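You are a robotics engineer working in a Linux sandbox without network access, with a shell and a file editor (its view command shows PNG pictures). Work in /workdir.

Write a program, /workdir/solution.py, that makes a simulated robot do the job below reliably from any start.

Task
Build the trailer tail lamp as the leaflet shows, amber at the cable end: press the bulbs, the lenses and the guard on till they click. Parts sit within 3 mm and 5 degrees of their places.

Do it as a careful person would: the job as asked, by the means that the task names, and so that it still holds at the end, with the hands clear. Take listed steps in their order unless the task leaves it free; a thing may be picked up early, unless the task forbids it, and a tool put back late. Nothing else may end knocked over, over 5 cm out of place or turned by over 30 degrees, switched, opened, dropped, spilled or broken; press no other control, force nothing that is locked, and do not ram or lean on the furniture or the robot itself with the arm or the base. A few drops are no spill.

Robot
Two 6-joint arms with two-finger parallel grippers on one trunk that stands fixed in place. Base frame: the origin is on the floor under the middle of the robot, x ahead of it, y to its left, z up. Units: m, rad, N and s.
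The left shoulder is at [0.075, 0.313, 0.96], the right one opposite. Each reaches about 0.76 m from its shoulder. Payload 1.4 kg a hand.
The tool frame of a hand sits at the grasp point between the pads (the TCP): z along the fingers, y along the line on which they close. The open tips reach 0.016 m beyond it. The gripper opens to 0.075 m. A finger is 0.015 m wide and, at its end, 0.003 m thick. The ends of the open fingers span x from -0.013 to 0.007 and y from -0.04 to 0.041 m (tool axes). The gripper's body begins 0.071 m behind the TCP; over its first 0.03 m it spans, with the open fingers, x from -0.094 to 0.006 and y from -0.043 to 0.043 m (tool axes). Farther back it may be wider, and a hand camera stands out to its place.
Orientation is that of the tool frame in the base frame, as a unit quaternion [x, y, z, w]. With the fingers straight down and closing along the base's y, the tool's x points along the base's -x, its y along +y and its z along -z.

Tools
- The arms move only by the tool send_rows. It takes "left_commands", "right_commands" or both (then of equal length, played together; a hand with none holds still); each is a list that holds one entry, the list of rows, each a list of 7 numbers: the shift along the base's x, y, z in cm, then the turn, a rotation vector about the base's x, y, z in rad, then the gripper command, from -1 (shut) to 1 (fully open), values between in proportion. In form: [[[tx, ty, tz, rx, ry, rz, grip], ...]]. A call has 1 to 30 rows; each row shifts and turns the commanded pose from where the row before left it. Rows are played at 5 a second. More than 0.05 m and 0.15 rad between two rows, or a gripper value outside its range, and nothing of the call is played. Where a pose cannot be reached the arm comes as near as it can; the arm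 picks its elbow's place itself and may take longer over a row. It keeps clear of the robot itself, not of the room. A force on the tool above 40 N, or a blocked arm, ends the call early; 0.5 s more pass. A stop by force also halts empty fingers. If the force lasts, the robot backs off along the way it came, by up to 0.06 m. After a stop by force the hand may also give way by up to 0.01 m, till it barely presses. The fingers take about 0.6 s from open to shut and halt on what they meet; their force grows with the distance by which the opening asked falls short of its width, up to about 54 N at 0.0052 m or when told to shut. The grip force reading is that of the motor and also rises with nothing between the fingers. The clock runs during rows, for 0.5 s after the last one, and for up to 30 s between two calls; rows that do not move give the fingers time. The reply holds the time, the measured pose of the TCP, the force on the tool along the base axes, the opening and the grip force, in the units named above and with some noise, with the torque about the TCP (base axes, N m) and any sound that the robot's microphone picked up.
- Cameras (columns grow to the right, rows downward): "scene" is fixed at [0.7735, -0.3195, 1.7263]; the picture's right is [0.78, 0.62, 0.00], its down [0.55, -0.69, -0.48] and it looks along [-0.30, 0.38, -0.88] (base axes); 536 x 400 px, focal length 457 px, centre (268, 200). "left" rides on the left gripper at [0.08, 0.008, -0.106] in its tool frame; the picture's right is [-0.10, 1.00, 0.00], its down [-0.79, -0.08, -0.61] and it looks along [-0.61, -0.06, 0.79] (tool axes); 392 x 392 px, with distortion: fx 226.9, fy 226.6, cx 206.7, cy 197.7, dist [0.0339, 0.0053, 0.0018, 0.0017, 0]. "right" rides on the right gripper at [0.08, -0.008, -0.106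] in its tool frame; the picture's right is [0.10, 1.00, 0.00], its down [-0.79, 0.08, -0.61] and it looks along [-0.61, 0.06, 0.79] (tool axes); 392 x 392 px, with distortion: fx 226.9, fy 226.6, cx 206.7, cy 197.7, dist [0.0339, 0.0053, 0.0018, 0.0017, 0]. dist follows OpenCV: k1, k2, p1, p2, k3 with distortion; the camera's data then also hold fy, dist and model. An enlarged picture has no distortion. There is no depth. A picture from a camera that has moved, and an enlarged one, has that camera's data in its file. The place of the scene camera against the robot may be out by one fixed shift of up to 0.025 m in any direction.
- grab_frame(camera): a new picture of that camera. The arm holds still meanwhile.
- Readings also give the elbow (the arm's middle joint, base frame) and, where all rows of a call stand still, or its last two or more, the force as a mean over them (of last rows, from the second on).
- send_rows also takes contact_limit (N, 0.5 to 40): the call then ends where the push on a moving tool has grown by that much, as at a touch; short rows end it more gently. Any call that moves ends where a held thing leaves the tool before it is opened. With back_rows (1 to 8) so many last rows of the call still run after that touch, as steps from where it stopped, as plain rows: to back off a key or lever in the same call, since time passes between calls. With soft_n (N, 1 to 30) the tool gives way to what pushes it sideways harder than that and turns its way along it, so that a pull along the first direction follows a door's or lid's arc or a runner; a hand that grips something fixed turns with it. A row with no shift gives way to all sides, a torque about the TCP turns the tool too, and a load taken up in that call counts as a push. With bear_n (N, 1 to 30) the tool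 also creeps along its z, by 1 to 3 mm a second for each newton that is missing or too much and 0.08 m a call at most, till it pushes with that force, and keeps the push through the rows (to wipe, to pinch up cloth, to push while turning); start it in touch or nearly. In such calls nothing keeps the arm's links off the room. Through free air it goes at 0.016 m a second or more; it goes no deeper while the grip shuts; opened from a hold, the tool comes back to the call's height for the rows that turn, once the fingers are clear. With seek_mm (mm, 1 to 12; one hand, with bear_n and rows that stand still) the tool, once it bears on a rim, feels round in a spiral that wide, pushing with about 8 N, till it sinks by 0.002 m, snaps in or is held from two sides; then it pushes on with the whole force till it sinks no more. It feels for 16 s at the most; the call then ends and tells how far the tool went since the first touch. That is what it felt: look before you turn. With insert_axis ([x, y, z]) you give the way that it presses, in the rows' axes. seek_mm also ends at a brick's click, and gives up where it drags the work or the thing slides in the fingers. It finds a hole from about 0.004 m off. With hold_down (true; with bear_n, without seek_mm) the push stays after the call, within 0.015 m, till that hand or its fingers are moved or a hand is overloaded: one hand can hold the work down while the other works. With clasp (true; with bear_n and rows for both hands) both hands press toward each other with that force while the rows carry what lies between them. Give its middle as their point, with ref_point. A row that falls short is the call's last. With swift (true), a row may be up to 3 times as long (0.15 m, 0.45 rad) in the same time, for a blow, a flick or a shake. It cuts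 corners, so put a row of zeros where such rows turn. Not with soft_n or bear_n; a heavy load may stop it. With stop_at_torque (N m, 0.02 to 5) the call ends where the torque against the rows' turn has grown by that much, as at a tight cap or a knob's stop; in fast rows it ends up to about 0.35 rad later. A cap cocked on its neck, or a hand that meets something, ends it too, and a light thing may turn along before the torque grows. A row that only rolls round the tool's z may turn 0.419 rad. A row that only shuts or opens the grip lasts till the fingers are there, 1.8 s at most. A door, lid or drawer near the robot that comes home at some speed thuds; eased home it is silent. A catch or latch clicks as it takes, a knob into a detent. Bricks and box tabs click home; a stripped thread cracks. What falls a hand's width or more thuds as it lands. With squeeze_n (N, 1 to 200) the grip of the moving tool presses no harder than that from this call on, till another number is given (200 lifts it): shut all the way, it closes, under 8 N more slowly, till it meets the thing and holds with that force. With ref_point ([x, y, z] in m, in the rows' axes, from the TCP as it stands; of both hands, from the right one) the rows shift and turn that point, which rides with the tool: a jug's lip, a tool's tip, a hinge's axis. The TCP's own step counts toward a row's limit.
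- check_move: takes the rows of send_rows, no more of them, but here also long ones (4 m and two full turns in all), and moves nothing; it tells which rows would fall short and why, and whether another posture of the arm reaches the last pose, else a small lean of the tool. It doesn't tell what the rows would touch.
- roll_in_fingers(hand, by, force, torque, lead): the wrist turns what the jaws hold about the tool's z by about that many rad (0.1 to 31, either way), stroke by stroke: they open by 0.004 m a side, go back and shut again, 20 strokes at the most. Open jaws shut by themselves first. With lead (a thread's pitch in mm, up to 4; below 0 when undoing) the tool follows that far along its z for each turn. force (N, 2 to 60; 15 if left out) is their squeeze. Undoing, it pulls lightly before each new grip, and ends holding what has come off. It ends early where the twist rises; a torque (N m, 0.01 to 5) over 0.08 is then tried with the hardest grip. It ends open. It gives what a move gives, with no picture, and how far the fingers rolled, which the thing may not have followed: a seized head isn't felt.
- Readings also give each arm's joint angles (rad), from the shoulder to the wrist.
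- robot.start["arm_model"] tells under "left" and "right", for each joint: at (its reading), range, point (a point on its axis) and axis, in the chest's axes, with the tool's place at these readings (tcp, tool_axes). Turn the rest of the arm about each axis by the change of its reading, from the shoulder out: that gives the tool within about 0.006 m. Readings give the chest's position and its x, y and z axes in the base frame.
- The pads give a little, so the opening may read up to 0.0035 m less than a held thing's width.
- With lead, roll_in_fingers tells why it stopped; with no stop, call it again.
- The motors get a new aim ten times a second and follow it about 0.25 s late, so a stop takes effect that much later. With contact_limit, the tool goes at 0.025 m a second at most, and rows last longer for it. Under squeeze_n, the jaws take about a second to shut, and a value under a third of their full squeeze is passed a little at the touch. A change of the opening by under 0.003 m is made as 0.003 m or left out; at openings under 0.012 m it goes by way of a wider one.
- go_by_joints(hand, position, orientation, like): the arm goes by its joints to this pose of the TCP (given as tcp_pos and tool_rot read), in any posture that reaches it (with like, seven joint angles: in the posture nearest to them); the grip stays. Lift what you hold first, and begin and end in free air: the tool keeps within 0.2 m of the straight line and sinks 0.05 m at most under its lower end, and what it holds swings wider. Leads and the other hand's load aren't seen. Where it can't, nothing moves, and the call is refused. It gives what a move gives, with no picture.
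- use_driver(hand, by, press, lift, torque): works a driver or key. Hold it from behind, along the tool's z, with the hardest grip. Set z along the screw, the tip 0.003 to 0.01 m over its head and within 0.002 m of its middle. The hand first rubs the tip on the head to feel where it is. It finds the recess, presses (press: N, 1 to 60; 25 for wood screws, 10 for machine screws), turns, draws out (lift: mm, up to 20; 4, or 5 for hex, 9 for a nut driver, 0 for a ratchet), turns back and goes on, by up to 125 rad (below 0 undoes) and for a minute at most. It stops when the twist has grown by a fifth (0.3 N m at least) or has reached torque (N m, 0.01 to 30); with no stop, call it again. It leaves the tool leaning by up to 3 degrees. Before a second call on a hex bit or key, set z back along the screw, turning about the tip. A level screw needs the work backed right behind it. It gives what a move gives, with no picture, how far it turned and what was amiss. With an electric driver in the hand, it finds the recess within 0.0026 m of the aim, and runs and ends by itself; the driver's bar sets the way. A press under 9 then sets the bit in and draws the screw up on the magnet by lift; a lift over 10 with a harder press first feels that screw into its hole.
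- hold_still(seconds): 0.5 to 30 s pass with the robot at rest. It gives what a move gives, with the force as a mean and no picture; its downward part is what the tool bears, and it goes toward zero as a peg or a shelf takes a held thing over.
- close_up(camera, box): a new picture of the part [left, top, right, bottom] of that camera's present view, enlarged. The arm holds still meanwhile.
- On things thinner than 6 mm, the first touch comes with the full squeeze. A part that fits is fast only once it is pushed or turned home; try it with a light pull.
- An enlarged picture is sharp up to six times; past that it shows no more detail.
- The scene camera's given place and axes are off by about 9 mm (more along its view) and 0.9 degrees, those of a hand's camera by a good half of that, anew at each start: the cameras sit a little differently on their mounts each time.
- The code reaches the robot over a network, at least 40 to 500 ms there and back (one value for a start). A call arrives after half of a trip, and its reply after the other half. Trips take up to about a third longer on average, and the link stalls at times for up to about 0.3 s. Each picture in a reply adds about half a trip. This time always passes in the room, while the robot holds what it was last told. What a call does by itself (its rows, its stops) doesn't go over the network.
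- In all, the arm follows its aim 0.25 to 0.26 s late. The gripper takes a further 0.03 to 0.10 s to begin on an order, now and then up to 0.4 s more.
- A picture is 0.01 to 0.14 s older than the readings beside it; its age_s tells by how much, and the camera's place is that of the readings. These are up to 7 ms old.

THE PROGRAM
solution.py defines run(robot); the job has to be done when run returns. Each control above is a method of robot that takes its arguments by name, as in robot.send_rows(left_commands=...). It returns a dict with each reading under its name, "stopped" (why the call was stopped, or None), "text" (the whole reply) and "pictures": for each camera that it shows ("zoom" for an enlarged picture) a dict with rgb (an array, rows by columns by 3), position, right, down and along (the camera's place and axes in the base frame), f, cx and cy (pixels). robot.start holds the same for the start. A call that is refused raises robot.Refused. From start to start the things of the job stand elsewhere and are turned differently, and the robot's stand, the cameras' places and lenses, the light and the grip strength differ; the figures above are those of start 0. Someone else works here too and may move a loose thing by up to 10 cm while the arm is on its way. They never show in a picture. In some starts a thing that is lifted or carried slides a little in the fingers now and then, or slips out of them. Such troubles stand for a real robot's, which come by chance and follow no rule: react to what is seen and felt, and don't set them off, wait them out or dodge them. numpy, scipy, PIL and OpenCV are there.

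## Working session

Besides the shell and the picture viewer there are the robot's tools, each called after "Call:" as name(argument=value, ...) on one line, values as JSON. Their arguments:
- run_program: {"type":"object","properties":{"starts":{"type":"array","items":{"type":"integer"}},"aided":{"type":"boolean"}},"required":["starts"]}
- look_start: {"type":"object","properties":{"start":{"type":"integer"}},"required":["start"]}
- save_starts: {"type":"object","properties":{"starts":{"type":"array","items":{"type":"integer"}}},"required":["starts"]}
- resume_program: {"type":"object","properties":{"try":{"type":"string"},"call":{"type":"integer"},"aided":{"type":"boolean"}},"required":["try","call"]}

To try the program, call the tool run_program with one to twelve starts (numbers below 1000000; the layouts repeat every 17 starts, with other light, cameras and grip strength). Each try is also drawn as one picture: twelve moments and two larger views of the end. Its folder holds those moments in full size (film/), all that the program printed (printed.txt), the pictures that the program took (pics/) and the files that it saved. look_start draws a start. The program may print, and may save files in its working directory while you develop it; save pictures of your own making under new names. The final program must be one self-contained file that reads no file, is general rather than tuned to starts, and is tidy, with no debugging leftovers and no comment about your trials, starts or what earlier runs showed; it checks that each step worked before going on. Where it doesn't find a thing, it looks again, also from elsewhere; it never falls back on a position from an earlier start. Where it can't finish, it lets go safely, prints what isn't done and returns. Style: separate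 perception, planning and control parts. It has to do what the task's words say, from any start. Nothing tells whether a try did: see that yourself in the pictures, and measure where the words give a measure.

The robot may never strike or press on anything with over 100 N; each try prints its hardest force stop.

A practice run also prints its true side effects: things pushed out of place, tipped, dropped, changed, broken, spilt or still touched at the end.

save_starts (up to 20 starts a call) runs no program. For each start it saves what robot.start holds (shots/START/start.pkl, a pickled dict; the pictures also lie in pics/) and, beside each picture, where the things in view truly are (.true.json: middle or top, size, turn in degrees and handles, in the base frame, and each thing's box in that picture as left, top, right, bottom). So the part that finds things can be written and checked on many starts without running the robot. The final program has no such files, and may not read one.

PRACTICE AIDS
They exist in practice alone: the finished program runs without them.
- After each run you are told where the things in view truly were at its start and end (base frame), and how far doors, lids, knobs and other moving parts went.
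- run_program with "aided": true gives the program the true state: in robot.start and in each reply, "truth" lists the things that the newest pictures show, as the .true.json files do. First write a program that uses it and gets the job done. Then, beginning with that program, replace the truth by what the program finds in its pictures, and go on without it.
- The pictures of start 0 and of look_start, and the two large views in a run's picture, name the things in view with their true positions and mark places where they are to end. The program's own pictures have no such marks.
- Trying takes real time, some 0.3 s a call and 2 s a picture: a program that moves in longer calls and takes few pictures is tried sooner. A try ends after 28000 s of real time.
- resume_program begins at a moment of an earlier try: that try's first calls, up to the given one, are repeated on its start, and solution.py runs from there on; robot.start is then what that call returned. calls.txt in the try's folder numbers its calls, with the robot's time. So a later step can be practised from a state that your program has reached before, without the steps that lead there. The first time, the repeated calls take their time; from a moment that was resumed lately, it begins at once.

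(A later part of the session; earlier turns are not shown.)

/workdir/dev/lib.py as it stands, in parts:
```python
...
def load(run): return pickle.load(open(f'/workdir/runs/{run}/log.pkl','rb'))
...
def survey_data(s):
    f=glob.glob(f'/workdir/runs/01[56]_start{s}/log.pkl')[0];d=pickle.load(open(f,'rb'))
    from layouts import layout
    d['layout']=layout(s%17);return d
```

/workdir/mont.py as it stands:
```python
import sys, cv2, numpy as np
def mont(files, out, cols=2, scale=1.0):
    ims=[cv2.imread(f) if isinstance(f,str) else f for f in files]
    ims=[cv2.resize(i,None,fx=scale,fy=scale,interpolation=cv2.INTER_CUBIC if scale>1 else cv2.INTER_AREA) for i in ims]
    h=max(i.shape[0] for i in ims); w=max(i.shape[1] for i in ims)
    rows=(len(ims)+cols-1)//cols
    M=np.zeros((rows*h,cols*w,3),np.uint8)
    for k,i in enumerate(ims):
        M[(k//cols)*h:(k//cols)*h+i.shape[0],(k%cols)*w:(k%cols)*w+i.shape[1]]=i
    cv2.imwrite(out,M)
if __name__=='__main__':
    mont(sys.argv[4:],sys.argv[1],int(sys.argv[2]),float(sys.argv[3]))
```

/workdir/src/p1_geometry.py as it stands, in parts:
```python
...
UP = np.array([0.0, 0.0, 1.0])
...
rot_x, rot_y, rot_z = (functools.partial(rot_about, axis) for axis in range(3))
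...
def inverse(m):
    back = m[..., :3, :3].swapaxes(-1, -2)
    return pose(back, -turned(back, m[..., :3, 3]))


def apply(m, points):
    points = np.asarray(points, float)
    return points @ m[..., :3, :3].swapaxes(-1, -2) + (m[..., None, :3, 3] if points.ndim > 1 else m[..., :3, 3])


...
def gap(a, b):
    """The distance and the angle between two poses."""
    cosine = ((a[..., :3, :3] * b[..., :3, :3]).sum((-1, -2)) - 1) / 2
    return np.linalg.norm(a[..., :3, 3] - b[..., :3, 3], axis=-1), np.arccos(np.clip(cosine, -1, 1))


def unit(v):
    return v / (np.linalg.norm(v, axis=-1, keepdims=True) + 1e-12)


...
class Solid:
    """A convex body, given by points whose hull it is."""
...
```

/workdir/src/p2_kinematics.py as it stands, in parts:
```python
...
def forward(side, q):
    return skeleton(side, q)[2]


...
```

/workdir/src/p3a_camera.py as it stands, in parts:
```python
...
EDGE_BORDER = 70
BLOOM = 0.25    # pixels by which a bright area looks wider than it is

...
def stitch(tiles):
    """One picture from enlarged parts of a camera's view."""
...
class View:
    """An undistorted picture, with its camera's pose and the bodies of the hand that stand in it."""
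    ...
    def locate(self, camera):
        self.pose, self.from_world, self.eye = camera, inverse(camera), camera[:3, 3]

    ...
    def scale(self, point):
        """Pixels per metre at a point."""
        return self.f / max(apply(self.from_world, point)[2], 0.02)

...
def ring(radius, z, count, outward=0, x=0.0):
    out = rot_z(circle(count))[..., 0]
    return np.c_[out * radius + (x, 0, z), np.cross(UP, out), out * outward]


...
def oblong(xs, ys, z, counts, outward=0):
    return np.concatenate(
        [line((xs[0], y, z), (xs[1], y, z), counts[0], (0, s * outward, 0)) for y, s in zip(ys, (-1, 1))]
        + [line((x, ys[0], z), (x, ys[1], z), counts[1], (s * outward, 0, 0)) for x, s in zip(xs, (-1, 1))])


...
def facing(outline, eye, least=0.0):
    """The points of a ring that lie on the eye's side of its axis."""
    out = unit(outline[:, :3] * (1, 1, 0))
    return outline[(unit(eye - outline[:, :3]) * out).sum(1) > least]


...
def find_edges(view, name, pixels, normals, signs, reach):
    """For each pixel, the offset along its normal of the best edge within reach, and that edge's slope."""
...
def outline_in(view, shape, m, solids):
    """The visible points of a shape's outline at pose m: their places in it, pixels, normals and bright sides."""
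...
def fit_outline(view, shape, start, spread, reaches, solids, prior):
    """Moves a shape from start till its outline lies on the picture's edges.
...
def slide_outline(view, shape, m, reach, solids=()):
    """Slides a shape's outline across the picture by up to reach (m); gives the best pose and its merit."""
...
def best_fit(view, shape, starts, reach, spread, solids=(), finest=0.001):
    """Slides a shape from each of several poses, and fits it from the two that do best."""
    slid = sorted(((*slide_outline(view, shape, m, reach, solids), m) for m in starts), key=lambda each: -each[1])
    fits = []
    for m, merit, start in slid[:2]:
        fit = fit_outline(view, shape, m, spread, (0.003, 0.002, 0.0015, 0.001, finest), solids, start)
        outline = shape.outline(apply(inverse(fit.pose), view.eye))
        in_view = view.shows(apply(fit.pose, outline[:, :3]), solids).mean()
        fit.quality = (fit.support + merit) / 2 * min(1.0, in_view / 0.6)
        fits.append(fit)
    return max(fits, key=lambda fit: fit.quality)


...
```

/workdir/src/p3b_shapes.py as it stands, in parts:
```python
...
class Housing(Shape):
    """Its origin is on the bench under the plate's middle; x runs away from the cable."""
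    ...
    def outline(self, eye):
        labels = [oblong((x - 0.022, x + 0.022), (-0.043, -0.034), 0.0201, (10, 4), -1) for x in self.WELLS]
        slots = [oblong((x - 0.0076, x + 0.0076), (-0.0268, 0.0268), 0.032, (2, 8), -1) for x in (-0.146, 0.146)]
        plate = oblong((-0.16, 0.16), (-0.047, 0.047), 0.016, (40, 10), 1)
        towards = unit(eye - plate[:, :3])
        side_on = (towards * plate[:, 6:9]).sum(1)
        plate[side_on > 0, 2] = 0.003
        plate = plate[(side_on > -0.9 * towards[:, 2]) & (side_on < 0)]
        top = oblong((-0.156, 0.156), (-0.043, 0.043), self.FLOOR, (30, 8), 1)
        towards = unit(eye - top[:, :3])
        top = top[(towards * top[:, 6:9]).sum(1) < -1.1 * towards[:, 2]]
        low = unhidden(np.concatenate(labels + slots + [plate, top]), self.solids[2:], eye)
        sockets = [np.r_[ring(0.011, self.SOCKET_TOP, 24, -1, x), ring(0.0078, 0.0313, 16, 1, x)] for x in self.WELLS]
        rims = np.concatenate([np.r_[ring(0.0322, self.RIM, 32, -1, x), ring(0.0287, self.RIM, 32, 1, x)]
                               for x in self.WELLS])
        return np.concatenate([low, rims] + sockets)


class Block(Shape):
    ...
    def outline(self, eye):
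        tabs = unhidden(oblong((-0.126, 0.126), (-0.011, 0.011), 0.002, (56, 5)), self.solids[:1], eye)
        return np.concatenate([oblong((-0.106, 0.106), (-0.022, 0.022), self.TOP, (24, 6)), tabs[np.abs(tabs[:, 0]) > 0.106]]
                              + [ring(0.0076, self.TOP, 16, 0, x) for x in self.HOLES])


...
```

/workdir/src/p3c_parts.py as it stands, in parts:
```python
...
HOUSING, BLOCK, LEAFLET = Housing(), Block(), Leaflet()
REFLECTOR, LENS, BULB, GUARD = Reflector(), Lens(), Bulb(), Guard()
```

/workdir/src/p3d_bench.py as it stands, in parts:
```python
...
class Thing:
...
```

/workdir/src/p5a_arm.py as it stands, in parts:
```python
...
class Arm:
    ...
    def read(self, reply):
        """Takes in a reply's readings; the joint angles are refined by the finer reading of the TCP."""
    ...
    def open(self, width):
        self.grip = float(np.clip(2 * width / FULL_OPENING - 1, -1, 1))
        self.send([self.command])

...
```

Call:
run_program(starts=[43,60])

```text
start 43: the program ran to its end; ended at 888 s after 325 calls; force stops 0; side effects: none; picture: runs/020_start43/film.png
truly, at the start (base frame, m): tail lamp housing middle [0.446, 0.087, 0.757], turned -94.0 degrees; reflector middle [0.32, 0.251, 0.751], turned -35.0 degrees; reflector middle [0.602, 0.324, 0.751], turned -48.0 degrees; reflector middle [0.461, 0.396, 0.751], turned -17.0 degrees; reflector middle [0.525, 0.321, 0.751], turned -82.0 degrees; amber bulb middle [0.262, 0.012, 0.75], turned -110.0 degrees; amber lens middle [0.428, -0.269, 0.763], turned 174.0 degrees; clear bulb middle [0.246, 0.159, 0.75], turned -169.0 degrees; red lens middle [0.574, -0.367, 0.763], turned -102.0 degrees; clear bulb middle [0.33, -0.13, 0.75],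 turned -126.0 degrees; red lens middle [0.454, -0.182, 0.763], turned -7.0 degrees; clear bulb middle [0.257, -0.046, 0.75], turned -132.0 degrees; white lens middle [0.608, -0.118, 0.763], turned -36.0 degrees; stone guard middle [0.567, 0.097, 0.771], turned -82.0 degrees
truly, at the end (base frame, m): tail lamp housing middle [0.446, 0.087, 0.757], turned -94.0 degrees; reflector middle [0.32, 0.251, 0.751], turned -35.0 degrees; reflector middle [0.602, 0.324, 0.751], turned -48.0 degrees; reflector middle [0.461, 0.396, 0.751], turned -17.0 degrees; reflector middle [0.525, 0.321, 0.751], turned -82.0 degrees; amber bulb middle [0.262, 0.012, 0.75], turned -110.0 degrees; amber lens middle [0.428, -0.269, 0.763], turned 174.0 degrees; clear bulb middle [0.246, 0.159, 0.75], turned -169.0 degrees; red lens middle [0.574, -0.367, 0.763], turned -102.0 degrees; clear bulb middle [0.33, -0.13, 0.75], turned -126.0 degrees; red lens middle [0.454, -0.182, 0.763], turned -7.0 degrees; clear bulb middle [0.257, -0.046, 0.75], turned -132.0 degrees; white lens middle [0.608, -0.118, 0.763], turned -36.0 degrees; stone guard middle [0.567, 0.097, 0.771], turned -82.0 degrees; leaflet middle [0.791, 0.061, 0.873], turned -90.0 degrees

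start 60: the program ran to its end; ended at 901 s after 325 calls; force stops 0; side effects: none; picture: runs/020_start60/film.png
truly, at the start (base frame, m): tail lamp housing middle [0.446, 0.087, 0.757], turned -94.0 degrees; reflector middle [0.32, 0.251, 0.751], turned -35.0 degrees; reflector middle [0.602, 0.324, 0.751], turned -48.0 degrees; reflector middle [0.461, 0.396, 0.751], turned -17.0 degrees; reflector middle [0.525, 0.321, 0.751], turned -82.0 degrees; amber bulb middle [0.262, 0.012, 0.75], turned -110.0 degrees; amber lens middle [0.428, -0.269, 0.763], turned 174.0 degrees; clear bulb middle [0.246, 0.159, 0.75], turned -169.0 degrees; red lens middle [0.574, -0.367, 0.763], turned -102.0 degrees; clear bulb middle [0.33, -0.13, 0.75], turned -126.0 degrees; red lens middle [0.454, -0.182, 0.763], turned -7.0 degrees; clear bulb middle [0.257, -0.046, 0.75], turned -132.0 degrees; white lens middle [0.608, -0.118, 0.763], turned -36.0 degrees; stone guard middle [0.567, 0.097, 0.771], turned -82.0 degrees
truly, at the end (base frame, m): tail lamp housing middle [0.446, 0.087, 0.757], turned -94.0 degrees; reflector middle [0.32, 0.251, 0.751], turned -35.0 degrees; reflector middle [0.602, 0.324, 0.751], turned -48.0 degrees; reflector middle [0.461, 0.396, 0.751], turned -17.0 degrees; reflector middle [0.525, 0.321, 0.751], turned -82.0 degrees; amber bulb middle [0.262, 0.012, 0.75], turned -110.0 degrees; amber lens middle [0.428, -0.269, 0.763], turned 174.0 degrees; clear bulb middle [0.246, 0.159, 0.75], turned -169.0 degrees; red lens middle [0.574, -0.367, 0.763], turned -102.0 degrees; clear bulb middle [0.33, -0.13, 0.75], turned -126.0 degrees; red lens middle [0.454, -0.182, 0.763], turned -7.0 degrees; clear bulb middle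 [0.257, -0.046, 0.75], turned -132.0 degrees; white lens middle [0.608, -0.118, 0.763], turned -36.0 degrees; stone guard middle [0.567, 0.097, 0.771], turned -82.0 degrees; leaflet middle [0.791, 0.061, 0.873], turned -90.0 degrees
```

```bash
cd /workdir/dev && cat > t32.py <<'E'
from lib import *
import itertools
for run in sys.argv[1:]:
  L=load(run);print(run)
  for key,g in itertools.groupby(L,lambda e:e[:4]):
    g=list(g);out=[]
    for k,side,mode,n,it,goal,cmd,q in g:
        R=rot_z(goal[0]);e=R.T@(apply(forward(side,q),(0,0,.016))-apply(forward(side,goal),(0,0,.016)))*1000
        out.append(('| ' if it in(3,10) else '')+'%4.1f,%4.1f,%4.1f'%tuple(e))
    print(key[0],key[2][:4].ljust(4),'%2d'%key[3],'  '.join(out))
E
python3 t32.py 020_start43 020_start60
```

```text
020_start43
0 vert  5  5.7,-1.2, 4.0  -1.8,-1.7,-3.1  -1.7,-1.8,-2.6  | -1.1,-1.0,-2.3   0.1,-1.1,-0.2   1.1,-0.2, 0.5  -0.6, 0.1,-0.8  | -0.3,-0.0, 0.9   0.0,-0.3, 2.2   0.4,-0.5, 3.8
0 all   1 -0.2,-0.7,-1.9   0.4,-0.8,-1.7   0.9,-1.3,-0.4  |  0.1, 0.9, 1.7  -2.0, 0.2,-3.3  -0.2,-0.1, 0.7   3.3,-0.5, 4.5  |  0.7,-1.4, 0.6   0.6,-1.6, 1.5   0.5,-1.6, 2.6
0 all   2  0.1,-0.5,-2.6   1.4,-1.2, 0.9  -0.1,-1.5,-0.7  |  0.2,-1.0, 1.1   0.7, 0.6, 0.6  -1.1,-0.1,-3.4  -0.2,-0.4,-0.3  |  0.6,-0.6, 1.7   0.6,-0.7, 1.3  -0.3,-0.5, 2.0
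0 all   5 -1.4,-0.9,-2.2  -0.9,-1.5,-1.0  -0.3,-1.9,-0.6  | -0.2,-0.3,-1.2   0.1, 0.1, 1.4  -1.1,-0.7,-1.6   0.5, 0.2, 1.0  |  0.2,-0.5, 1.1   0.0,-0.6, 0.2   0.9,-0.7, 1.4
0 all  10 -1.5,-2.0,-3.5  -1.3,-1.8,-3.6  -0.7,-1.4,-2.3  | -1.1,-0.3,-1.8   0.1, 0.0, 1.7  -0.7,-0.8,-0.5  -0.1, 0.8,-0.4  |  0.3, 0.6, 0.9   0.2, 0.1, 0.5  -0.6,-0.3,-0.7
0 dith  0 -4.9,-2.7,-8.9  -5.4,-2.2,-7.9  -4.9,-1.6,-9.7  | -2.6,-0.4,-2.9   3.6,-0.6, 1.3  -0.1,-0.8, 2.5  -1.6,-0.4,-3.3  |  0.4,-0.3, 0.6   1.9,-0.3, 3.4   2.2,-0.5, 5.5
1 vert  5 -0.5, 1.1,-0.0   1.4, 0.5, 0.3   0.4, 0.4,-0.2  | -0.5,-0.2,-1.0   1.2, 0.9, 0.9   0.2, 0.5,-0.6  -0.2, 1.0, 0.4  |  0.2, 0.3, 0.0  -0.1, 0.1, 1.1  -0.2,-0.0, 1.1
1 all   1  2.9, 3.0, 2.3   2.5, 3.1, 0.0   2.0, 3.2,-0.2  | -0.1, 0.5,-0.3   1.1, 0.8, 1.1  -1.7, 0.5,-1.7  -0.1, 0.5, 0.0  | -1.3, 0.2, 0.6  -0.6, 0.1, 0.6   0.0,-0.6, 0.9
1 all   2  0.9, 2.9,-0.9   0.4, 3.0,-1.4  -0.1, 2.3,-1.6  |  1.1, 1.0, 1.4   1.4, 0.6, 1.1  -0.2, 0.3,-0.6   0.0,-0.1, 0.5  | -1.0,-0.0,-0.3  -1.0,-0.4, 0.2  -1.5,-0.5,-0.3
1 all   5  1.9, 2.5, 0.8   1.7, 3.6,-0.2   1.5, 3.6,-0.0  | -0.4, 0.0, 0.2   0.6, 0.7,-0.1  -0.4, 0.3,-0.8  -0.6,-0.4, 0.3  | -0.0,-0.9, 0.0   0.3,-0.9,-0.1   0.4,-1.0, 0.3
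1 all  10  1.6, 3.1,-0.6   1.7, 2.0,-0.3   1.3, 3.0,-0.3  |  1.0, 0.4, 0.2  -0.8, 0.2,-1.3   1.2,-0.9, 1.3  -0.1, 0.8, 0.4  | -0.6, 0.6, 0.1   0.1, 0.7, 0.2   0.1, 0.5, 0.3
1 dith  0  0.2, 2.2,-6.5  -3.6, 2.4,-6.2  -2.4, 3.3,-5.3  | -1.3,-0.4,-2.6   0.1, 0.2,-0.7   3.2,-0.2,-0.1  -1.4, 0.2,-0.5  |  0.4, 0.4, 3.3   2.4, 0.3, 6.1   2.4, 0.4, 6.1
2 vert  5  4.1,-1.1, 3.1  -1.9,-0.3,-1.5  -0.7,-0.3,-0.5  | -0.6,-0.3,-0.8  -0.5, 0.2, 0.0   0.6,-0.2, 1.0  -0.3,-0.1,-0.3  | -0.8,-0.0,-0.4  -0.0, 0.3, 0.2   0.1, 0.0, 0.3
2 all   1  2.8, 1.3, 0.9   0.5, 2.0,-2.0   1.6, 2.8,-0.2  | -0.7, 1.1, 0.4  -0.1,-0.7,-0.1  -0.2,-0.1,-0.3  -0.2,-0.5,-0.2  | -1.5,-0.7,-0.6  -0.8,-0.7, 0.1  -0.7,-0.7, 0.6
2 all   2  0.4, 2.0, 0.2  -0.1, 1.1,-0.2  -0.8, 1.2,-0.6  |  0.6, 0.2, 1.2   0.4,-0.4,-0.6  -0.5, 0.5,-0.6   1.0, 0.1, 0.4  |  0.1,-0.6, 0.0   0.5,-0.3, 0.5   0.6,-0.4, 1.4
2 all   5  0.2, 0.6, 0.2  -0.8, 1.3,-0.0   0.1, 1.7,-0.5  | -0.8,-0.4,-0.5  -1.8, 1.1,-1.3   1.0,-0.3, 1.1   1.0, 0.1, 1.1  |  1.4,-0.1, 1.3   0.5,-0.1, 1.0   0.7,-0.2, 1.0
2 all  10 -0.5, 1.1,-0.4  -0.8, 1.4,-0.2  -1.0, 1.8,-0.1  |  0.6, 0.6,-0.2  -1.4,-0.5,-0.8   0.7, 0.4, 0.8   0.4,-0.0,-0.2  |  0.7,-0.0, 0.5   0.1,-0.2,-0.0   0.8,-0.2, 0.6
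2 dith  0 -4.2, 1.4,-6.6  -5.2, 1.6,-6.3  -3.3, 1.3,-5.6  | -3.4, 0.7,-2.1  -0.1, 0.3,-0.3   0.2, 0.7,-0.3  -0.8, 0.0,-0.0  |  1.8,-0.4, 4.0   3.5,-0.3, 6.4   3.9,-0.5, 6.6
3 vert  5  6.6, 2.8, 6.8   0.2, 1.8, 0.5  -0.0, 1.6, 0.1  |  0.7, 0.3, 1.1  -1.0, 1.1,-2.1   0.4, 0.2, 0.0  -0.2,-0.0,-1.8  | -0.3,-0.2, 0.8  -0.6,-0.2, 0.5  -0.2,-0.2,-0.2
3 all   1 -1.1, 1.1,-7.0   1.3, 2.5,-2.9   0.5, 3.2,-3.6  |  2.2, 2.0, 1.2  -1.1, 1.2,-2.4   1.2, 0.6, 3.1  -0.2,-0.9, 0.9  | -3.5,-0.8,-1.8  -2.7,-2.2, 0.1  -2.1,-2.0, 0.9
3 all   2  0.0, 2.4,-3.1   0.6, 1.9,-2.9  -1.8, 2.2,-4.1  |  0.6, 0.9,-1.9   0.2, 1.4,-0.3   1.2,-1.0, 1.1   0.6,-1.8, 2.5  | -1.3,-1.2, 1.1   0.3,-1.1, 2.4   0.2,-1.3, 2.1
3 all   5 -1.0, 1.0,-4.4  -1.6, 2.5,-5.1  -1.9, 1.6,-6.0  | -0.0, 1.9, 0.2   0.4, 0.9,-0.3   1.3, 0.1, 0.5  -0.0, 0.0,-0.0  |  0.4,-0.0, 3.3  -0.0,-0.2, 2.7  -0.8,-0.1, 2.1
3 all  10  0.4, 3.5,-0.1   0.8, 3.1,-0.3  -0.1, 3.8,-0.7  | -0.1, 1.7,-2.0  -0.1,-0.0, 0.1  -0.1, 0.9,-0.7   0.0, 0.2, 1.2  |  1.2, 0.8, 4.2   0.4, 0.5, 4.1  -0.4, 0.2, 1.7
3 dith  0 -3.9, 2.5,-8.1  -4.1, 3.3,-10.1  -5.3, 2.9,-11.0  |  1.1, 1.1,-0.6   0.8,-0.4, 1.1  -0.3, 1.9,-1.6   2.4, 0.2, 2.8  |  2.4,-0.1, 6.1   3.6, 0.0, 9.9   3.0,-0.2, 9.1
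4 vert  5 -0.9,-1.8, 0.1   1.3,-1.1, 1.0   1.0,-1.0, 0.6  |  0.0,-0.1,-1.0  -0.5,-0.1,-0.1   0.5,-0.2, 1.2   1.0,-0.1, 0.4  |  0.2, 0.1,-1.7  -0.1, 0.1,-0.6  -0.0,-0.1,-1.1
4 all   1  4.1, 0.1, 3.8   2.5, 0.6, 2.0   4.8, 1.3, 3.1  | -0.5, 0.7,-1.1  -1.4,-0.7,-0.2  -0.4,-0.3,-0.2  -2.0,-0.7,-1.4  | -1.5,-0.5,-2.4  -1.9,-0.7,-1.8  -1.5,-0.5,-2.1
4 all   2  1.5, 0.0, 0.8   2.5, 0.4, 2.0   2.3,-1.0, 0.3  |  0.7, 0.5, 0.3  -1.2, 1.6,-1.0   1.0,-0.3, 1.2  -1.6, 0.1,-0.3  | -1.0, 0.1,-1.1  -1.4,-0.1,-1.3  -1.2,-0.3,-1.7
4 all   5  0.8, 0.3,-1.6   1.0, 0.2,-1.2   1.0, 0.8,-0.8  |  0.6, 0.4,-0.4  -0.5, 0.5, 0.1   0.5,-1.0, 0.3  -0.0,-0.2,-0.6  |  0.8,-0.1,-0.4   1.0,-0.3, 0.3   0.3,-0.3, 0.1
4 all  10  1.8, 0.5,-1.4   0.9, 1.2,-1.5   1.6, 0.7,-0.4  |  0.1, 1.0,-1.6  -0.5, 0.3, 0.7   0.7, 0.2, 0.8  -0.7, 0.0,-0.0  |  0.0, 0.0, 0.6   0.3,-0.6, 1.7   0.3,-0.9, 0.4
4 dith  0 -3.8,-0.5,-10.5  -1.5,-0.1,-12.2  -2.2,-2.2,-10.3  | -1.7, 0.5,-4.9   0.6, 1.4, 0.1  -0.1, 0.1,-0.1  -0.0,-1.3,-0.1  |  2.7,-1.0, 6.5   4.0,-1.5,11.1   3.5,-1.2,10.1
020_start60
0 vert  5  5.9,-1.0, 5.1   0.4,-0.7,-0.3   0.3,-0.4,-0.2  |  0.5,-0.7,-0.2   0.1,-0.6,-0.4  -0.7, 1.0,-1.1   0.4, 0.6, 0.6  |  0.5, 0.7, 1.3   1.0, 1.0, 1.3   1.3, 0.4, 1.5
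0 all   1  0.5, 2.2,-4.6   0.2, 1.1,-2.9   1.9, 0.7, 0.0  | -1.7, 1.2,-2.8   0.1, 0.6, 0.9   0.1,-0.6, 0.8   0.5, 0.1,-0.3  |  0.1, 0.2, 1.2   1.0,-0.6, 1.0   0.2,-0.5, 0.7
0 all   2 -0.0, 0.5,-4.6   0.8, 0.9,-2.2   1.2, 1.0,-0.2  | -1.5, 0.0,-3.2   1.1,-0.1,-0.0   1.1,-0.4, 2.3  -0.6, 1.0,-0.8  | -0.2, 0.6, 0.7  -0.4, 0.9, 0.8  -0.4, 0.5, 1.0
0 all   5  0.7, 0.9,-2.4   1.2, 0.9,-0.6   0.8, 0.8,-1.4  |  0.3,-0.1,-1.2  -0.4, 0.4,-0.2  -0.6,-0.6,-1.0  -0.5, 0.0,-1.0  |  0.9, 0.2, 1.4   0.7, 0.0, 1.8   1.2,-0.1, 1.8
0 all  10  0.2, 0.9,-2.1   0.6, 0.6,-1.5   0.3, 0.9,-2.4  | -0.5, 1.2,-1.5  -0.1,-0.0,-0.2  -0.0, 0.0,-0.1  -2.1, 0.2,-1.9  | -0.7, 0.1, 0.8   0.6,-0.2, 2.3   1.2,-0.0, 1.8
0 dith  0 -4.4, 1.2,-8.9  -3.5,-0.0,-10.5  -4.0,-0.1,-10.8  | -0.1, 1.0,-3.8  -0.6, 0.2, 1.7   0.8,-0.5, 0.4  -0.7,-0.5,-0.6  |  1.3,-0.4, 3.8   3.0,-0.7, 7.0   3.1,-0.1, 7.1
1 vert  5  1.4, 1.1, 0.2  -0.7, 1.0,-0.3  -0.5, 1.0,-0.1  |  0.1, 0.7,-0.4  -0.4, 0.2,-0.3  -0.5, 0.0, 0.3   0.5, 0.6, 0.4  |  0.1, 0.5, 0.4   0.6, 0.5, 0.2   0.4,-0.1, 0.6
1 all   1  1.0, 3.5, 0.6  -0.1, 3.0,-0.5   0.6, 3.3, 0.5  | -0.4, 1.9,-0.9  -0.8,-0.3,-1.2   1.8,-0.2, 1.9  -0.5,-0.5,-0.1  | -1.6,-0.4,-1.3  -1.4,-0.7,-0.6  -1.7,-0.7,-0.8
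1 all   2 -1.3, 3.2,-0.8  -0.4, 3.8,-0.5  -0.8, 3.6,-0.1  |  0.3, 1.1, 1.1   0.0, 0.6,-1.6   0.3,-0.0, 0.0  -0.2,-0.4,-0.1  | -0.6,-0.8, 0.0  -0.1,-0.9, 0.1   0.0,-0.8, 0.2
1 all   5  0.1, 3.2,-0.3  -0.8, 3.1, 0.1   0.1, 3.2,-0.8  |  0.1, 1.2,-0.0   0.2, 0.2, 0.5  -0.1,-0.5,-0.7  -0.3, 0.1, 0.4  | -0.8,-0.0,-0.6  -0.2,-0.1,-0.4  -0.6,-0.1, 0.5
1 all  10  0.5, 3.2, 0.3  -0.3, 3.3,-1.1   0.3, 3.1, 0.2  |  0.5, 1.1,-1.1  -0.1,-0.1, 1.3  -0.0, 0.1, 0.3  -1.1,-0.4,-0.7  | -0.6,-0.2, 0.0   0.1,-0.3,-0.1  -0.3,-0.4,-0.1
1 dith  0 -0.8, 2.5,-5.9  -4.6, 2.0,-6.6  -1.6, 2.5,-5.0  | -0.4, 0.9,-1.2  -1.5, 0.4,-1.1   1.5, 0.2, 1.4  -3.3,-0.7,-1.7  |  0.1,-0.5, 3.0   1.8,-1.0, 5.9   1.7,-0.6, 5.9
2 vert  5  3.7,-0.8, 3.6   0.3,-0.6,-0.4   0.3,-0.5,-0.5  |  0.1,-0.4,-0.3  -0.3,-0.1,-0.6  -0.1, 0.4,-0.5  -0.0, 0.4, 0.5  |  0.7, 0.3, 1.8   0.6, 0.3, 1.1   0.4,-0.1, 1.0
2 all   1  2.0, 1.9, 0.3   1.2, 1.4, 0.6   0.9, 1.1, 1.0  | -0.0, 0.6,-1.0   0.2, 0.3, 0.5   0.6,-0.5, 0.3   0.4, 1.0,-0.4  |  0.1, 0.4,-0.7  -0.1, 0.4,-0.3  -0.8, 0.0,-0.8
2 all   2  1.2, 1.3,-0.5   0.9, 0.7, 0.6   1.2, 0.9, 0.2  | -0.2, 0.5,-1.7   0.5, 0.3, 0.8  -0.3, 0.5, 0.3   0.3, 0.2, 0.9  |  0.3,-0.4, 0.9   0.3,-0.5, 0.1   0.6,-0.6, 0.3
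2 all   5  0.4, 1.1,-1.1   1.3, 0.8, 0.4   1.3, 0.9, 0.8  |  0.4, 0.8,-0.3  -0.7,-0.7,-0.7   0.1, 1.0, 0.2   0.5, 0.1, 1.0  |  0.2, 0.1, 0.3   0.1, 0.1, 0.3   0.6,-0.1, 0.4
2 all  10  1.4, 1.6, 0.8   0.4, 1.3,-0.5  -0.6, 1.2,-2.0  |  0.9, 0.1, 1.2  -0.1, 0.2, 0.6   0.4, 0.1,-0.3   0.1, 0.3,-1.0  |  0.4, 0.4,-0.2   0.6, 0.2,-0.5   0.7, 0.2,-0.3
2 dith  0 -2.5, 0.9,-6.8  -1.1, 0.6,-6.4  -1.4, 0.7,-6.2  | -1.4,-0.2,-2.3   1.5, 0.2, 0.4   0.5, 1.1, 0.6  -1.1,-0.8, 0.1  |  0.8,-0.7, 4.2   1.2,-0.6, 5.7   1.7,-1.0, 5.5
3 vert  5  6.3, 3.0, 6.4  -0.1, 1.6, 0.2  -0.4, 1.5,-0.2  |  0.5, 0.8, 0.8   0.1, 0.1,-0.6  -0.3, 0.6,-1.0  -0.6,-0.4,-2.3  | -0.2,-0.3, 0.6  -0.2,-0.2, 0.3  -0.2,-0.2, 0.4
3 all   1  1.6, 3.1,-1.9   0.2, 2.5,-1.7   1.3, 2.9,-1.1  | -0.4, 1.4,-2.7  -1.6, 0.1,-2.0   0.7,-0.9, 0.3   1.4,-0.7, 3.8  | -0.1,-0.4, 3.7  -0.3,-0.7, 3.5   0.2,-0.7, 3.1
3 all   2 -0.4, 1.9,-4.3   0.1, 1.8,-3.8   0.5, 1.7,-2.7  | -1.2, 2.1,-4.0   1.2, 1.2, 2.6  -0.7, 0.0,-0.8   0.5,-0.4, 2.0  |  0.4,-0.3, 3.9   0.4,-1.6, 3.5   0.4,-1.5, 2.9
3 all   5 -0.7, 2.3,-4.2  -0.6, 2.2,-3.6  -0.4, 1.3,-4.2  |  0.4, 2.3,-1.5   0.3, 0.9, 1.7   0.3, 0.6, 2.2  -0.7, 0.4,-1.1  | -0.5, 0.4, 0.4  -0.7,-0.1, 0.5  -0.9,-0.3, 0.6
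3 all  10  0.1, 3.8,-1.4  -0.9, 3.9,-1.6  -0.3, 3.8,-1.1  |  0.9, 1.8, 1.2  -0.4, 0.9,-0.9  -0.5, 0.1,-0.8  -0.5, 0.6,-1.0  | -0.6, 0.6, 1.0  -0.0, 0.6, 2.1  -0.0, 0.3, 2.0
3 dith  0 -2.0, 3.6,-7.4  -4.8, 2.8,-9.8  -3.1, 3.5,-9.1  | -0.3, 1.8,-2.2   0.9, 0.9, 1.8  -0.8,-0.0, 0.2  -2.0,-0.4,-0.5  |  1.2,-0.6, 5.4   2.2,-0.9, 7.7   1.9,-0.9, 7.6
4 vert  5  0.5,-2.2,-0.6   1.1,-0.5, 0.4   0.7,-1.0, 0.4  | -0.6,-0.7,-0.8  -0.2,-0.4,-0.3   0.2,-0.1, 0.8   0.8,-0.3, 1.0  | -0.1,-0.3,-1.3   0.3,-0.2,-0.5  -0.4, 0.0,-0.9
4 all   1  1.8, 0.6, 1.7   1.5, 1.0, 1.2   1.8, 0.2, 1.8  |  1.3, 1.7, 0.1   0.5, 0.3,-0.3   0.8,-0.7, 1.5  -1.1, 0.3,-1.6  | -2.9,-0.5,-4.0  -2.5,-0.6,-3.0  -2.3,-0.5,-3.3
4 all   2  2.5,-0.4, 2.6   1.9, 0.2, 1.1   0.2, 0.6,-0.2  |  1.7,-0.1, 0.0   0.1, 0.6,-0.1   0.2, 0.2, 1.1   0.6,-0.2, 1.2  | -1.8,-0.5,-3.2  -0.3,-0.9,-0.9  -1.3,-0.7,-2.2
4 all   5  0.4, 0.5,-0.8   1.2, 0.0,-0.8   1.2, 1.2,-0.0  |  0.0,-0.5,-0.0   0.4,-0.7,-0.1   0.1, 0.3,-0.6  -0.0,-0.1,-0.4  | -0.2,-0.2,-0.6  -0.2,-0.4,-1.1  -1.1,-0.7,-1.5
4 all  10  0.6,-0.8,-2.2   0.6,-0.4,-1.7   1.4, 0.6,-0.0  | -0.1, 0.0,-0.8  -0.6,-0.2,-0.1   0.4, 0.2, 0.0  -0.1,-0.1, 0.6  | -0.1, 0.2,-0.1  -0.1, 0.2,-0.1  -0.0, 0.0,-0.4
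4 dith  0 -3.7,-1.9,-10.8  -3.7,-0.8,-11.6  -2.7,-1.6,-11.2  | -1.4,-0.0,-2.9   0.1, 0.2,-0.3   1.4,-0.4, 0.6  -0.0,-0.1,-0.2  |  0.7, 0.2, 5.2   2.4, 0.3, 8.9   2.0,-0.2, 9.3
```

```bash
cd /workdir/dev && cat > logs.py <<'E'
from lib import *
import json
def pic(run,n,cam=None):
    f=glob.glob(f'/workdir/runs/{run}/pics/{n:03d}_{cam or "*"}.json')[0]
    d=json.load(open(f));d['rgb']=cv2.imread(f[:-4]+'png')[...,::-1];return d
_idx={}
def pic_numbers(run):
    "call number -> picture number, from the cameras' order"
    if run not in _idx: _idx[run]=sorted({int(os.path.basename(f)[:3]) for f in glob.glob(f'/workdir/runs/{run}/pics/*.json')})
    return _idx[run]
SH={s.name:s for s in (HOUSING,BLOCK,LEAFLET,REFLECTOR,LENS,BULB,GUARD)}
def solid_of(p): return Solid(*p)
E
head -30 ../runs/018_start26/calls.txt; ls ../runs/018_start26/pics | grep png | tr '\n' ' '; head -20 ../runs/018_start26/trace.txt | cut -c1-100
```

```text
1 6.6 s send_rows
2 8.2 s send_rows
3 14.8 s send_rows
4 16.9 s send_rows
5 17.0 s close_up
6 17.2 s close_up
7 17.3 s close_up
8 17.4 s close_up
9 17.6 s close_up
10 17.7 s close_up
11 17.9 s close_up
12 18.0 s close_up
13 18.1 s close_up
14 34.0 s send_rows
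15 37.0 s send_rows
16 37.1 s close_up
17 37.2 s close_up
18 37.4 s close_up
19 37.5 s close_up
20 42.2 s send_rows
21 42.3 s grab_frame
22 45.8 s send_rows
23 45.8 s grab_frame
24 49.5 s send_rows
25 49.6 s grab_frame
26 52.8 s send_rows
27 52.9 s grab_frame
28 57.0 s send_rows
29 57.1 s grab_frame
30 60.9 s send_rows
000_left.png 000_right.png 000_scene.png 007_zoom.png 008_zoom.png 009_zoom.png 010_zoom.png 011_zoom.png 012_zoom.png 013_zoom.png 014_zoom.png 015_zoom.png 019_zoom.png 020_zoom.png 021_zoom.png 022_zoom.png 025_right.png 027_right.png 030_right.png 032_right.png 035_right.png 037_right.png 040_right.png 043_right.png 046_right.png 048_right.png 052_zoom.png 053_zoom.png 054_zoom.png 055_zoom.png 058_zoom.png 059_zoom.png 060_zoom.png 061_zoom.png 067_zoom.png 068_zoom.png 069_zoom.png 070_zoom.png 072_left.png 075_left.png 077_left.png 080_left.png 082_left.png 085_left.png 087_left.png 090_left.png 092_left.png 095_left.png 099_zoom.png 100_zoom.png 101_zoom.png 102_zoom.png 104_zoom.png 105_zoom.png 106_zoom.png 107_zoom.png 109_zoom.png 110_zoom.png 111_zoom.png 112_zoom.png 115_zoom.png 116_zoom.png 117_zoom.png 118_zoom.png 120_zoom.png 121_zoom.png 122_zoom.png 123_zoom.png 126_zoom.png 127_zoom.png 128_zoom.png 129_zoom.png 131_zoom.png 132_zoom.png 133_zoom.png 134_zoom.png 141_zoom.png 142_zoom.png 143_zoom.png 144_zoom.png 148_zoom.png 149_zoom.png 150_zoom.png 151_zoom.png 153_zoom.png 154_zoom.png 155_zoom.png 156_zoom.png 160_zoom.png 161_zoom.png 162_zoom.png 163_zoom.png 169_zoom.png 174_zoom.png 177_zoom.png 178_zoom.png 179_zoom.png 180_zoom.png 184_zoom.png 185_zoom.png 186_zoom.png 187_zoom.png 191_zoom.png 192_zoom.png 193_zoom.png 194_zoom.png 198_zoom.png 200_zoom.png 206_zoom.png 208_left.png 209_zoom.png 221_left.png 222_zoom.png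 225_zoom.png 232_zoom.png 238_zoom.png 245_zoom.png 251_zoom.png 253_zoom.png 259_zoom.png 262_left.png 263_zoom.png 279_left.png 280_zoom.png 284_zoom.png 294_zoom.png 300_zoom.png 310_zoom.png 315_zoom.png 324_zoom.png 329_zoom.png 331_left.png 332_zoom.png 347_left.png 348_zoom.png 349_left.png 350_zoom.png   13   find_housing ('0.80', array([463.7,  84.3, 742. ]), np.float64(-93.1)) cpu 2
  13   search [464.  84. 760.] lea0.84(478,689) gua0.91(585,114) lenr0.91(602,-351) lenc0.73(633,-10
  13 CALIBRATE right
  19   find_housing ('0.87', array([441.4,  74.3, 739.9]), np.float64(-93.8)) cpu 1
  21     fit housing sup 0.62 q 0.50 [-1.7 -1.4 -1.5] [-6.  2. -5.] creep 0.4
  23     fit housing sup 0.68 q 0.59 [ 2.5  0.5 -0.5] [ -7. -12.  -5.] creep 0.5
  25     fit housing sup 0.45 q 0.41 [-1.2 -0.8 -1.3] [-5.  0.  0.] creep 0.2
  27     fit housing sup 0.50 q 0.41 [-0.8 -1.5 -0.8] [ -8. -24.   6.] creep 0.3
  29     fit housing sup 0.57 q 0.51 [-0.6 -2.5  1.9] [-15.  -4.   6.] creep 0.3
  31     fit housing sup 0.72 q 0.57 [3.9 1.5 2.9] [-7. -2. -5.] creep 0.3
  33     fit housing sup 0.70 q 0.62 [1.3 0.1 0.8] [-6. -4. -2.] creep 0.1
  35     fit housing sup 0.75 q 0.67 [ 0.1 -0.1 -0.6] [-6. -2. -3.] creep 0.1
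  37     fit housing sup 0.66 q 0.59 [-1.6 -0.6 -1. ] [-15.  -1.   0.] creep 0.2
  39     fit housing sup 0.70 q 0.63 [-1.3  0.7  0.2] [-1. -4.  1.] creep 0.2
  39   model 9 10 [  0.  12.   3.  12.  -3.   7.   9.  -7.   1.  28.   8.  -4.  -3. -23.  22.   3.  
  45   search [ 600. -300.  750.] lea0.84(478,689) gua0.91(585,114) lenr0.72(601,-348) lenc0.73(633,
  50   search [ 500. -150.  750.] lea0.84(478,689) gua0.91(585,114) lenr0.72(601,-348) lenc0.80(631,
  50 CALIBRATE left
  57   find_housing ('0.77', array([458.3,  83.7, 748.6]), np.float64(-93.8)) cpu 1
  59     fit housing sup 0.75 q 0.62 [-3.3  1.4  2.4] [-1.  8. -1.] creep 0.3
```

```bash
cd /workdir/dev && cat > logs.py <<'E'
from lib import *
import json
def pic(run,n):
    f=glob.glob(f'/workdir/runs/{run}/pics/{n:03d}_*.json')[0]
    d=json.load(open(f));d['rgb']=cv2.imread(f[:-4]+'png')[...,::-1];return d
_idx={}
def numbers(run):
    "call number -> picture number"
    if run not in _idx:
        p=sorted({int(os.path.basename(f).split('_')[0]) for f in glob.glob(f'/workdir/runs/{run}/pics/*.json')}-{0})
        c=[int(l.split()[0]) for l in open(f'/workdir/runs/{run}/calls.txt') if l.split()[-1] in('close_up','grab_frame')]
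        _idx[run]=dict(zip(c,p))
    return _idx[run]
SH={s.name:s for s in (HOUSING,BLOCK,LEAFLET,REFLECTOR,LENS,BULB,GUARD)}
def view_at(run,e,tiles=None):
    N=numbers(run);tiles=tiles or (1 if 'search' not in e else 9 if e['cam']=='scene' else 4)
    if e['call'] not in N: return None
    ps=[pic(run,N[e['call']-k]) for k in range(tiles)][::-1]
    v=View(stitch(ps) if tiles>1 else ps[0]);v.locate(e['eye']);v.blinds=[Solid(*b) for b in e['blinds']];return v
def solids_at(e,but=None):
    return [s for n,m in e['things'] if not(n==e.get('shape') and gap(m,e['fit'])[0]<.02) for s in Thing(SH[n],m).solids]
E
cat > t33.py <<'E'
from logs import *
import collections
def group(p):
    r=np.abs(np.hypot(p[:,0:1]-np.array(Housing.WELLS),p[:,1:2])[...,None]-[.011,.0078,.0322,.0287]).min(1)
    g=np.where(r.min(1)<1e-5,r.argmin(1),-1)
    g[(g<0)&(np.abs(p[:,2]-.0201)<1e-6)]=4;g[(g<0)&(np.abs(p[:,2]-.032)<1e-6)]=5;g[(g<0)&(np.abs(p[:,2]-.016)<1e-6)]=6;g[(g<0)&(np.abs(p[:,2]-.02)<1e-6)]=7
    return g
names=['sock out','sock in','rim out','rim in','label','slot','plate','top']
st=collections.defaultdict(list)
for run in ('018_start26','018_start25','018_start20'):
  for e in load(run):
    if e.get('shape')!='housing' or e['call']>400: continue
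    v=view_at(run,e)
    if v is None: continue
    pts,px,nr,sg=outline_in(v,HOUSING,e['fit'],solids_at(e))
    off,sl=find_edges(v,'grey',px,nr,sg,1.5);off=off+BLOOM*sg
    g=group(pts);m=e['fit'];toward=unit((apply(inverse(m),v.eye)-pts)*(1,1,0))
    out=unit(np.c_[pts[:,0]-np.array(Housing.WELLS)[np.abs(pts[:,:1]-np.array(Housing.WELLS)).argmin(1)],pts[:,1],0*pts[:,0]])
    near=(toward*out).sum(1)
    for k in range(8):
        for nm,sel in ((('near',near>.3),('side',abs(near)<=.3),('far',near<-.3)) if k<4 else (('',near<9),)):
            s=(g==k)&sel
            st[names[k]+' '+nm]+=list(zip(off[s]*sg[s],sl[s],off[s]*sg[s]/v.scale(m[:3,3])*1000))
for k,a in st.items():
    a=np.array(a);ok=(np.abs(a[:,0])<.8)&(a[:,1]>.4*.03);strong=a[:,1]>.012
    print(k.ljust(14),len(a),'support %.2f'%ok.mean(),'slope %.3f'%np.median(a[:,1]),'bias px %.2f sd %.2f mm %.2f'%(np.median(a[strong,0]),a[strong,0].std(),np.median(a[strong,2])))
E
export OMP_NUM_THREADS=1; python3 t33.py
```

```text
sock out near  1776 support 0.81 slope 0.118 bias px -0.39 sd 0.49 mm -0.42
sock out side  909 support 0.92 slope 0.164 bias px -0.20 sd 0.42 mm -0.22
sock out far   2029 support 0.75 slope 0.178 bias px -0.36 sd 0.57 mm -0.38
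sock in near   1238 support 0.69 slope 0.117 bias px -0.55 sd 0.53 mm -0.61
sock in side   581 support 0.65 slope 0.109 bias px -0.58 sd 0.49 mm -0.67
sock in far    1340 support 0.77 slope 0.107 bias px -0.41 sd 0.47 mm -0.48
rim out near   2131 support 0.67 slope 0.078 bias px 0.29 sd 0.74 mm 0.31
rim out side   1230 support 0.51 slope 0.023 bias px -0.27 sd 0.77 mm -0.29
rim out far    3503 support 0.25 slope 0.023 bias px -0.86 sd 0.97 mm -0.91
rim in near    2194 support 0.45 slope 0.040 bias px 0.16 sd 1.08 mm 0.16
rim in side    1283 support 0.60 slope 0.073 bias px 0.19 sd 0.89 mm 0.21
rim in far     3395 support 0.69 slope 0.093 bias px -0.11 sd 0.84 mm -0.12
label          5430 support 0.82 slope 0.134 bias px -0.23 sd 0.48 mm -0.25
slot           1668 support 0.31 slope 0.033 bias px -0.26 sd 1.42 mm -0.30
plate          2700 support 0.84 slope 0.073 bias px 0.01 sd 0.68 mm 0.01
top            173 support 0.67 slope 0.088 bias px -0.14 sd 0.88 mm -0.14
```

```bash
cd /workdir/dev && ls; ls ../runs; cat layouts.py; cat t24.py | head -40; python3 -c "
from lib import *
d=survey_data(18);print(d.keys());print([(k,type(v),len(v) if hasattr(v,'__len__') else '') for k,v in d.items()])"
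```

```text
__pycache__
core.py
edge.py
exp_settle.py
kin0.py
layouts.py
lib.py
logs.py
plot.py
shapefit.py
show.py
t1.py
t10.py
t11.py
t12.py
t13.py
t14.py
t15.py
t16.py
t17.py
t18.py
t19.py
t2.py
t20.py
t21.py
t22.py
t23.py
t24.py
t25.py
t3.py
t30.py
t31.py
t32.py
t33.py
t4.py
t5.py
t6.py
t7.py
t8.py
t9.py
trace.py
xp.py
002_start0
003_start0
004_start0
004_start1
004_start9
005_start9
006_start9
007_start1
008_start1
009_start9
010_start9
011_start8
012_start8
013_start8
014_start8
015_start17
015_start18
015_start19
015_start20
015_start21
015_start22
015_start23
015_start24
015_start25
016_start26
016_start27
016_start28
016_start29
016_start30
016_start31
016_start32
016_start33
017_start17
017_start20
017_start25
017_start26
018_start17
018_start20
018_start25
018_start26
019_start20
019_start26
020_start43
020_start60
import json,glob,numpy as np
def layout(s):
    T={}
    for f in glob.glob(f'/workdir/shots/{s}/pics/*.true.json'):
        d=json.load(open(f))
        for t in (d if isinstance(d,list) else d['things']): T[(t['name'],tuple(t['centre']))]=t
    return list(T.values())
if __name__=='__main__':
  for s in range(17):
    L=layout(s);o=[]
    for n,k in (('housing','H'),('guard','G'),('reflector','R'),('bulb','B'),('lens','L')):
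        o.append(k+' '+' '.join('%d,%d'%(round(t['centre'][0]*100),round(t['centre'][1]*100))+(('/%d'%t['yaw'] if t['tilt']>20 or k!='B' else '/up') if k in'HGB' else '') for t in L if n in t['name']))
    print(s,' | '.join(o))
from t23 import *
s=int(sys.argv[1]);B=world(s);P=Planner(B,models());p=np.array(list(map(float,sys.argv[2:4])))
part=min(B.loose,key=lambda t:flat_distance(t.pose[:3,3],p));M=METHODS[part.shape];R=P.relief([part]);print(part.shape.name,part.pose[:3,3],part.pose[:3,2])
if B.stock(BLOCK): print('in block',(inverse(B.stock(BLOCK)[0].pose)@part.pose)[:3,2:].T,'in housing',(inverse(B.housing.pose)@part.pose)[:3,2:].T)
HH=M.holds+M.spare_holds
for side in sys.argv[4:] or SIDES:
    m=P.models[side];T=(part.pose@pose(rot_z(M.turns))@np.array([h.tcp for h in HH])[:,None]).reshape(-1,4,4);w=np.repeat([h.opening for h in HH],len(M.turns));k=np.repeat(np.arange(len(HH)),len(M.turns))
    q=m.joints(T);r=m.joints(lifted(m,T,RISE));md=m.joints(lifted(m,T,.025))
    C=dict(room=joint_room(q)-.04,rroom=joint_room(r)-.02,ends=R.headroom(finger_ends(T,w),.002)-.002,body=R.headroom(hand_body(T,w),.004)-.003,trunk=trunk_room(m,np.nan_to_num(q),w),mtrunk=trunk_room(m,np.nan_to_num(md),w),rtrunk=trunk_room(m,np.nan_to_num(r),w),arm=arm_headroom(R,m,np.nan_to_num(q),.012)-.005,swerve=.006-np.abs((lifted(m,T,.025)-T)[:,0,3]*T[:,0,1]))
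    S=np.array([v*(.05 if 'room' in n else 1) for n,v in C.items()]).T;best=np.argsort(np.maximum(0,-S).sum(1)-.01*S.min(1))[:5]
    for b in best: print(side,k[b],'w%.0f tilt%.0f az%.0f'%(w[b]*1000,np.degrees(np.arcsin(-T[b,2,0])),np.degrees(heading(-T[b,:3,0]))),' '.join('%s %.1f'%(n,v[b]*1000) for n,v in C.items()))
dict_keys(['whole', 'tiles', 'truth', 'layout'])
[('whole', <class 'dict'>, 9), ('tiles', <class 'list'>, 9), ('truth', <class 'list'>, 16), ('layout', <class 'list'>, 16)]
```

```bash
cd /workdir && python3 - <<'E'
import re
def sub(f,a,b):
    s=open(f).read();assert s.count(a)==1,(f,a,s.count(a));open(f,'w').write(s.replace(a,b))
sub('src/p3a_camera.py','''    for m, merit, start in slid[:2]:
        fit = fit_outline(view, shape, m, spread, (0.003, 0.002, 0.0015, 0.001, finest), solids, start)
''','''    for m, _, start in slid[:2]:
        fit = fit_outline(view, shape, m, spread, (0.003, 0.002, 0.0015, 0.001, finest), solids, start)
        merit = slide_outline(view, shape, fit.pose, 0, solids)[1]
''')
sub('src/p3a_camera.py','BLOOM = 0.25 ','BLOOM = 0.45 ')
sub('src/p3b_shapes.py','''        slots = [oblong((x - 0.0076, x + 0.0076), (-0.0268, 0.0268), 0.032, (2, 8), -1) for x in (-0.146, 0.146)]
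''','')
sub('src/p3b_shapes.py','labels + slots + [plate, top]','labels + [plate, top]')
sub('src/p3b_shapes.py','''        rims = np.concatenate([np.r_[ring(0.0322, self.RIM, 32, -1, x), ring(0.0287, self.RIM, 32, 1, x)]
                               for x in self.WELLS])
        return np.concatenate([low, rims] + sockets)
''','''        rims = [np.r_[facing(ring(0.0322, self.RIM, 28, -1, x), eye, -0.1), facing(ring(0.0287, self.RIM, 28, 1, x), eye, -0.1)]
                for x in self.WELLS]
        return np.concatenate([low] + rims + sockets)
''')
sub('src/p3a_camera.py','''    """The points of a ring that lie on the eye's side of its axis."""
    out = unit(outline[:, :3] * (1, 1, 0))
''','''    """The points of a ring that have the eye on their outer side, or on their brighter side if they have one."""
    out = np.where(outline[:, 6:].any(), outline[:, 6:], np.cross(outline[:, 3:6], UP))
''')
E
sed -n '/^def facing/,/^$/p' src/p3a_camera.py; grep -n "facing(" src/*.py | cut -c1-170
```

```text
def facing(outline, eye, least=0.0):
    """The points of a ring that have the eye on their outer side, or on their brighter side if they have one."""
    out = np.where(outline[:, 6:].any(), outline[:, 6:], np.cross(outline[:, 3:6], UP))
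    return outline[(unit(eye - outline[:, :3]) * out).sum(1) > least]

src/p3a_camera.py:133:def facing(outline, eye, least=0.0):
src/p3b_shapes.py:71:        rims = [np.r_[facing(ring(0.0322, self.RIM, 28, -1, x), eye, -0.1), facing(ring(0.0287, self.RIM, 28, 1, x), eye, -0.1)]
src/p3c_parts.py:18:            return np.r_[foot, hole, facing(rim, eye)]
src/p3c_parts.py:20:            return np.r_[facing(foot, eye), facing(rim, eye)]
src/p3c_parts.py:22:        return np.r_[rim, ring(0.0211, self.HEIGHT, 48), facing(foot, eye), hole[np.hypot(*through.T[:2]) < 0.02]]
src/p3c_parts.py:35:        end = ring(*self.PROFILE[-1], 32) if eye[2] > self.HEIGHT else facing(ring(*self.PROFILE[0], 32), eye)
src/p3c_parts.py:52:        cap = np.r_[cap[cap[:, 2] < self.NECK - 0.001], facing(ring(*self.CAP[-1], 32), eye, 0.3)]
```

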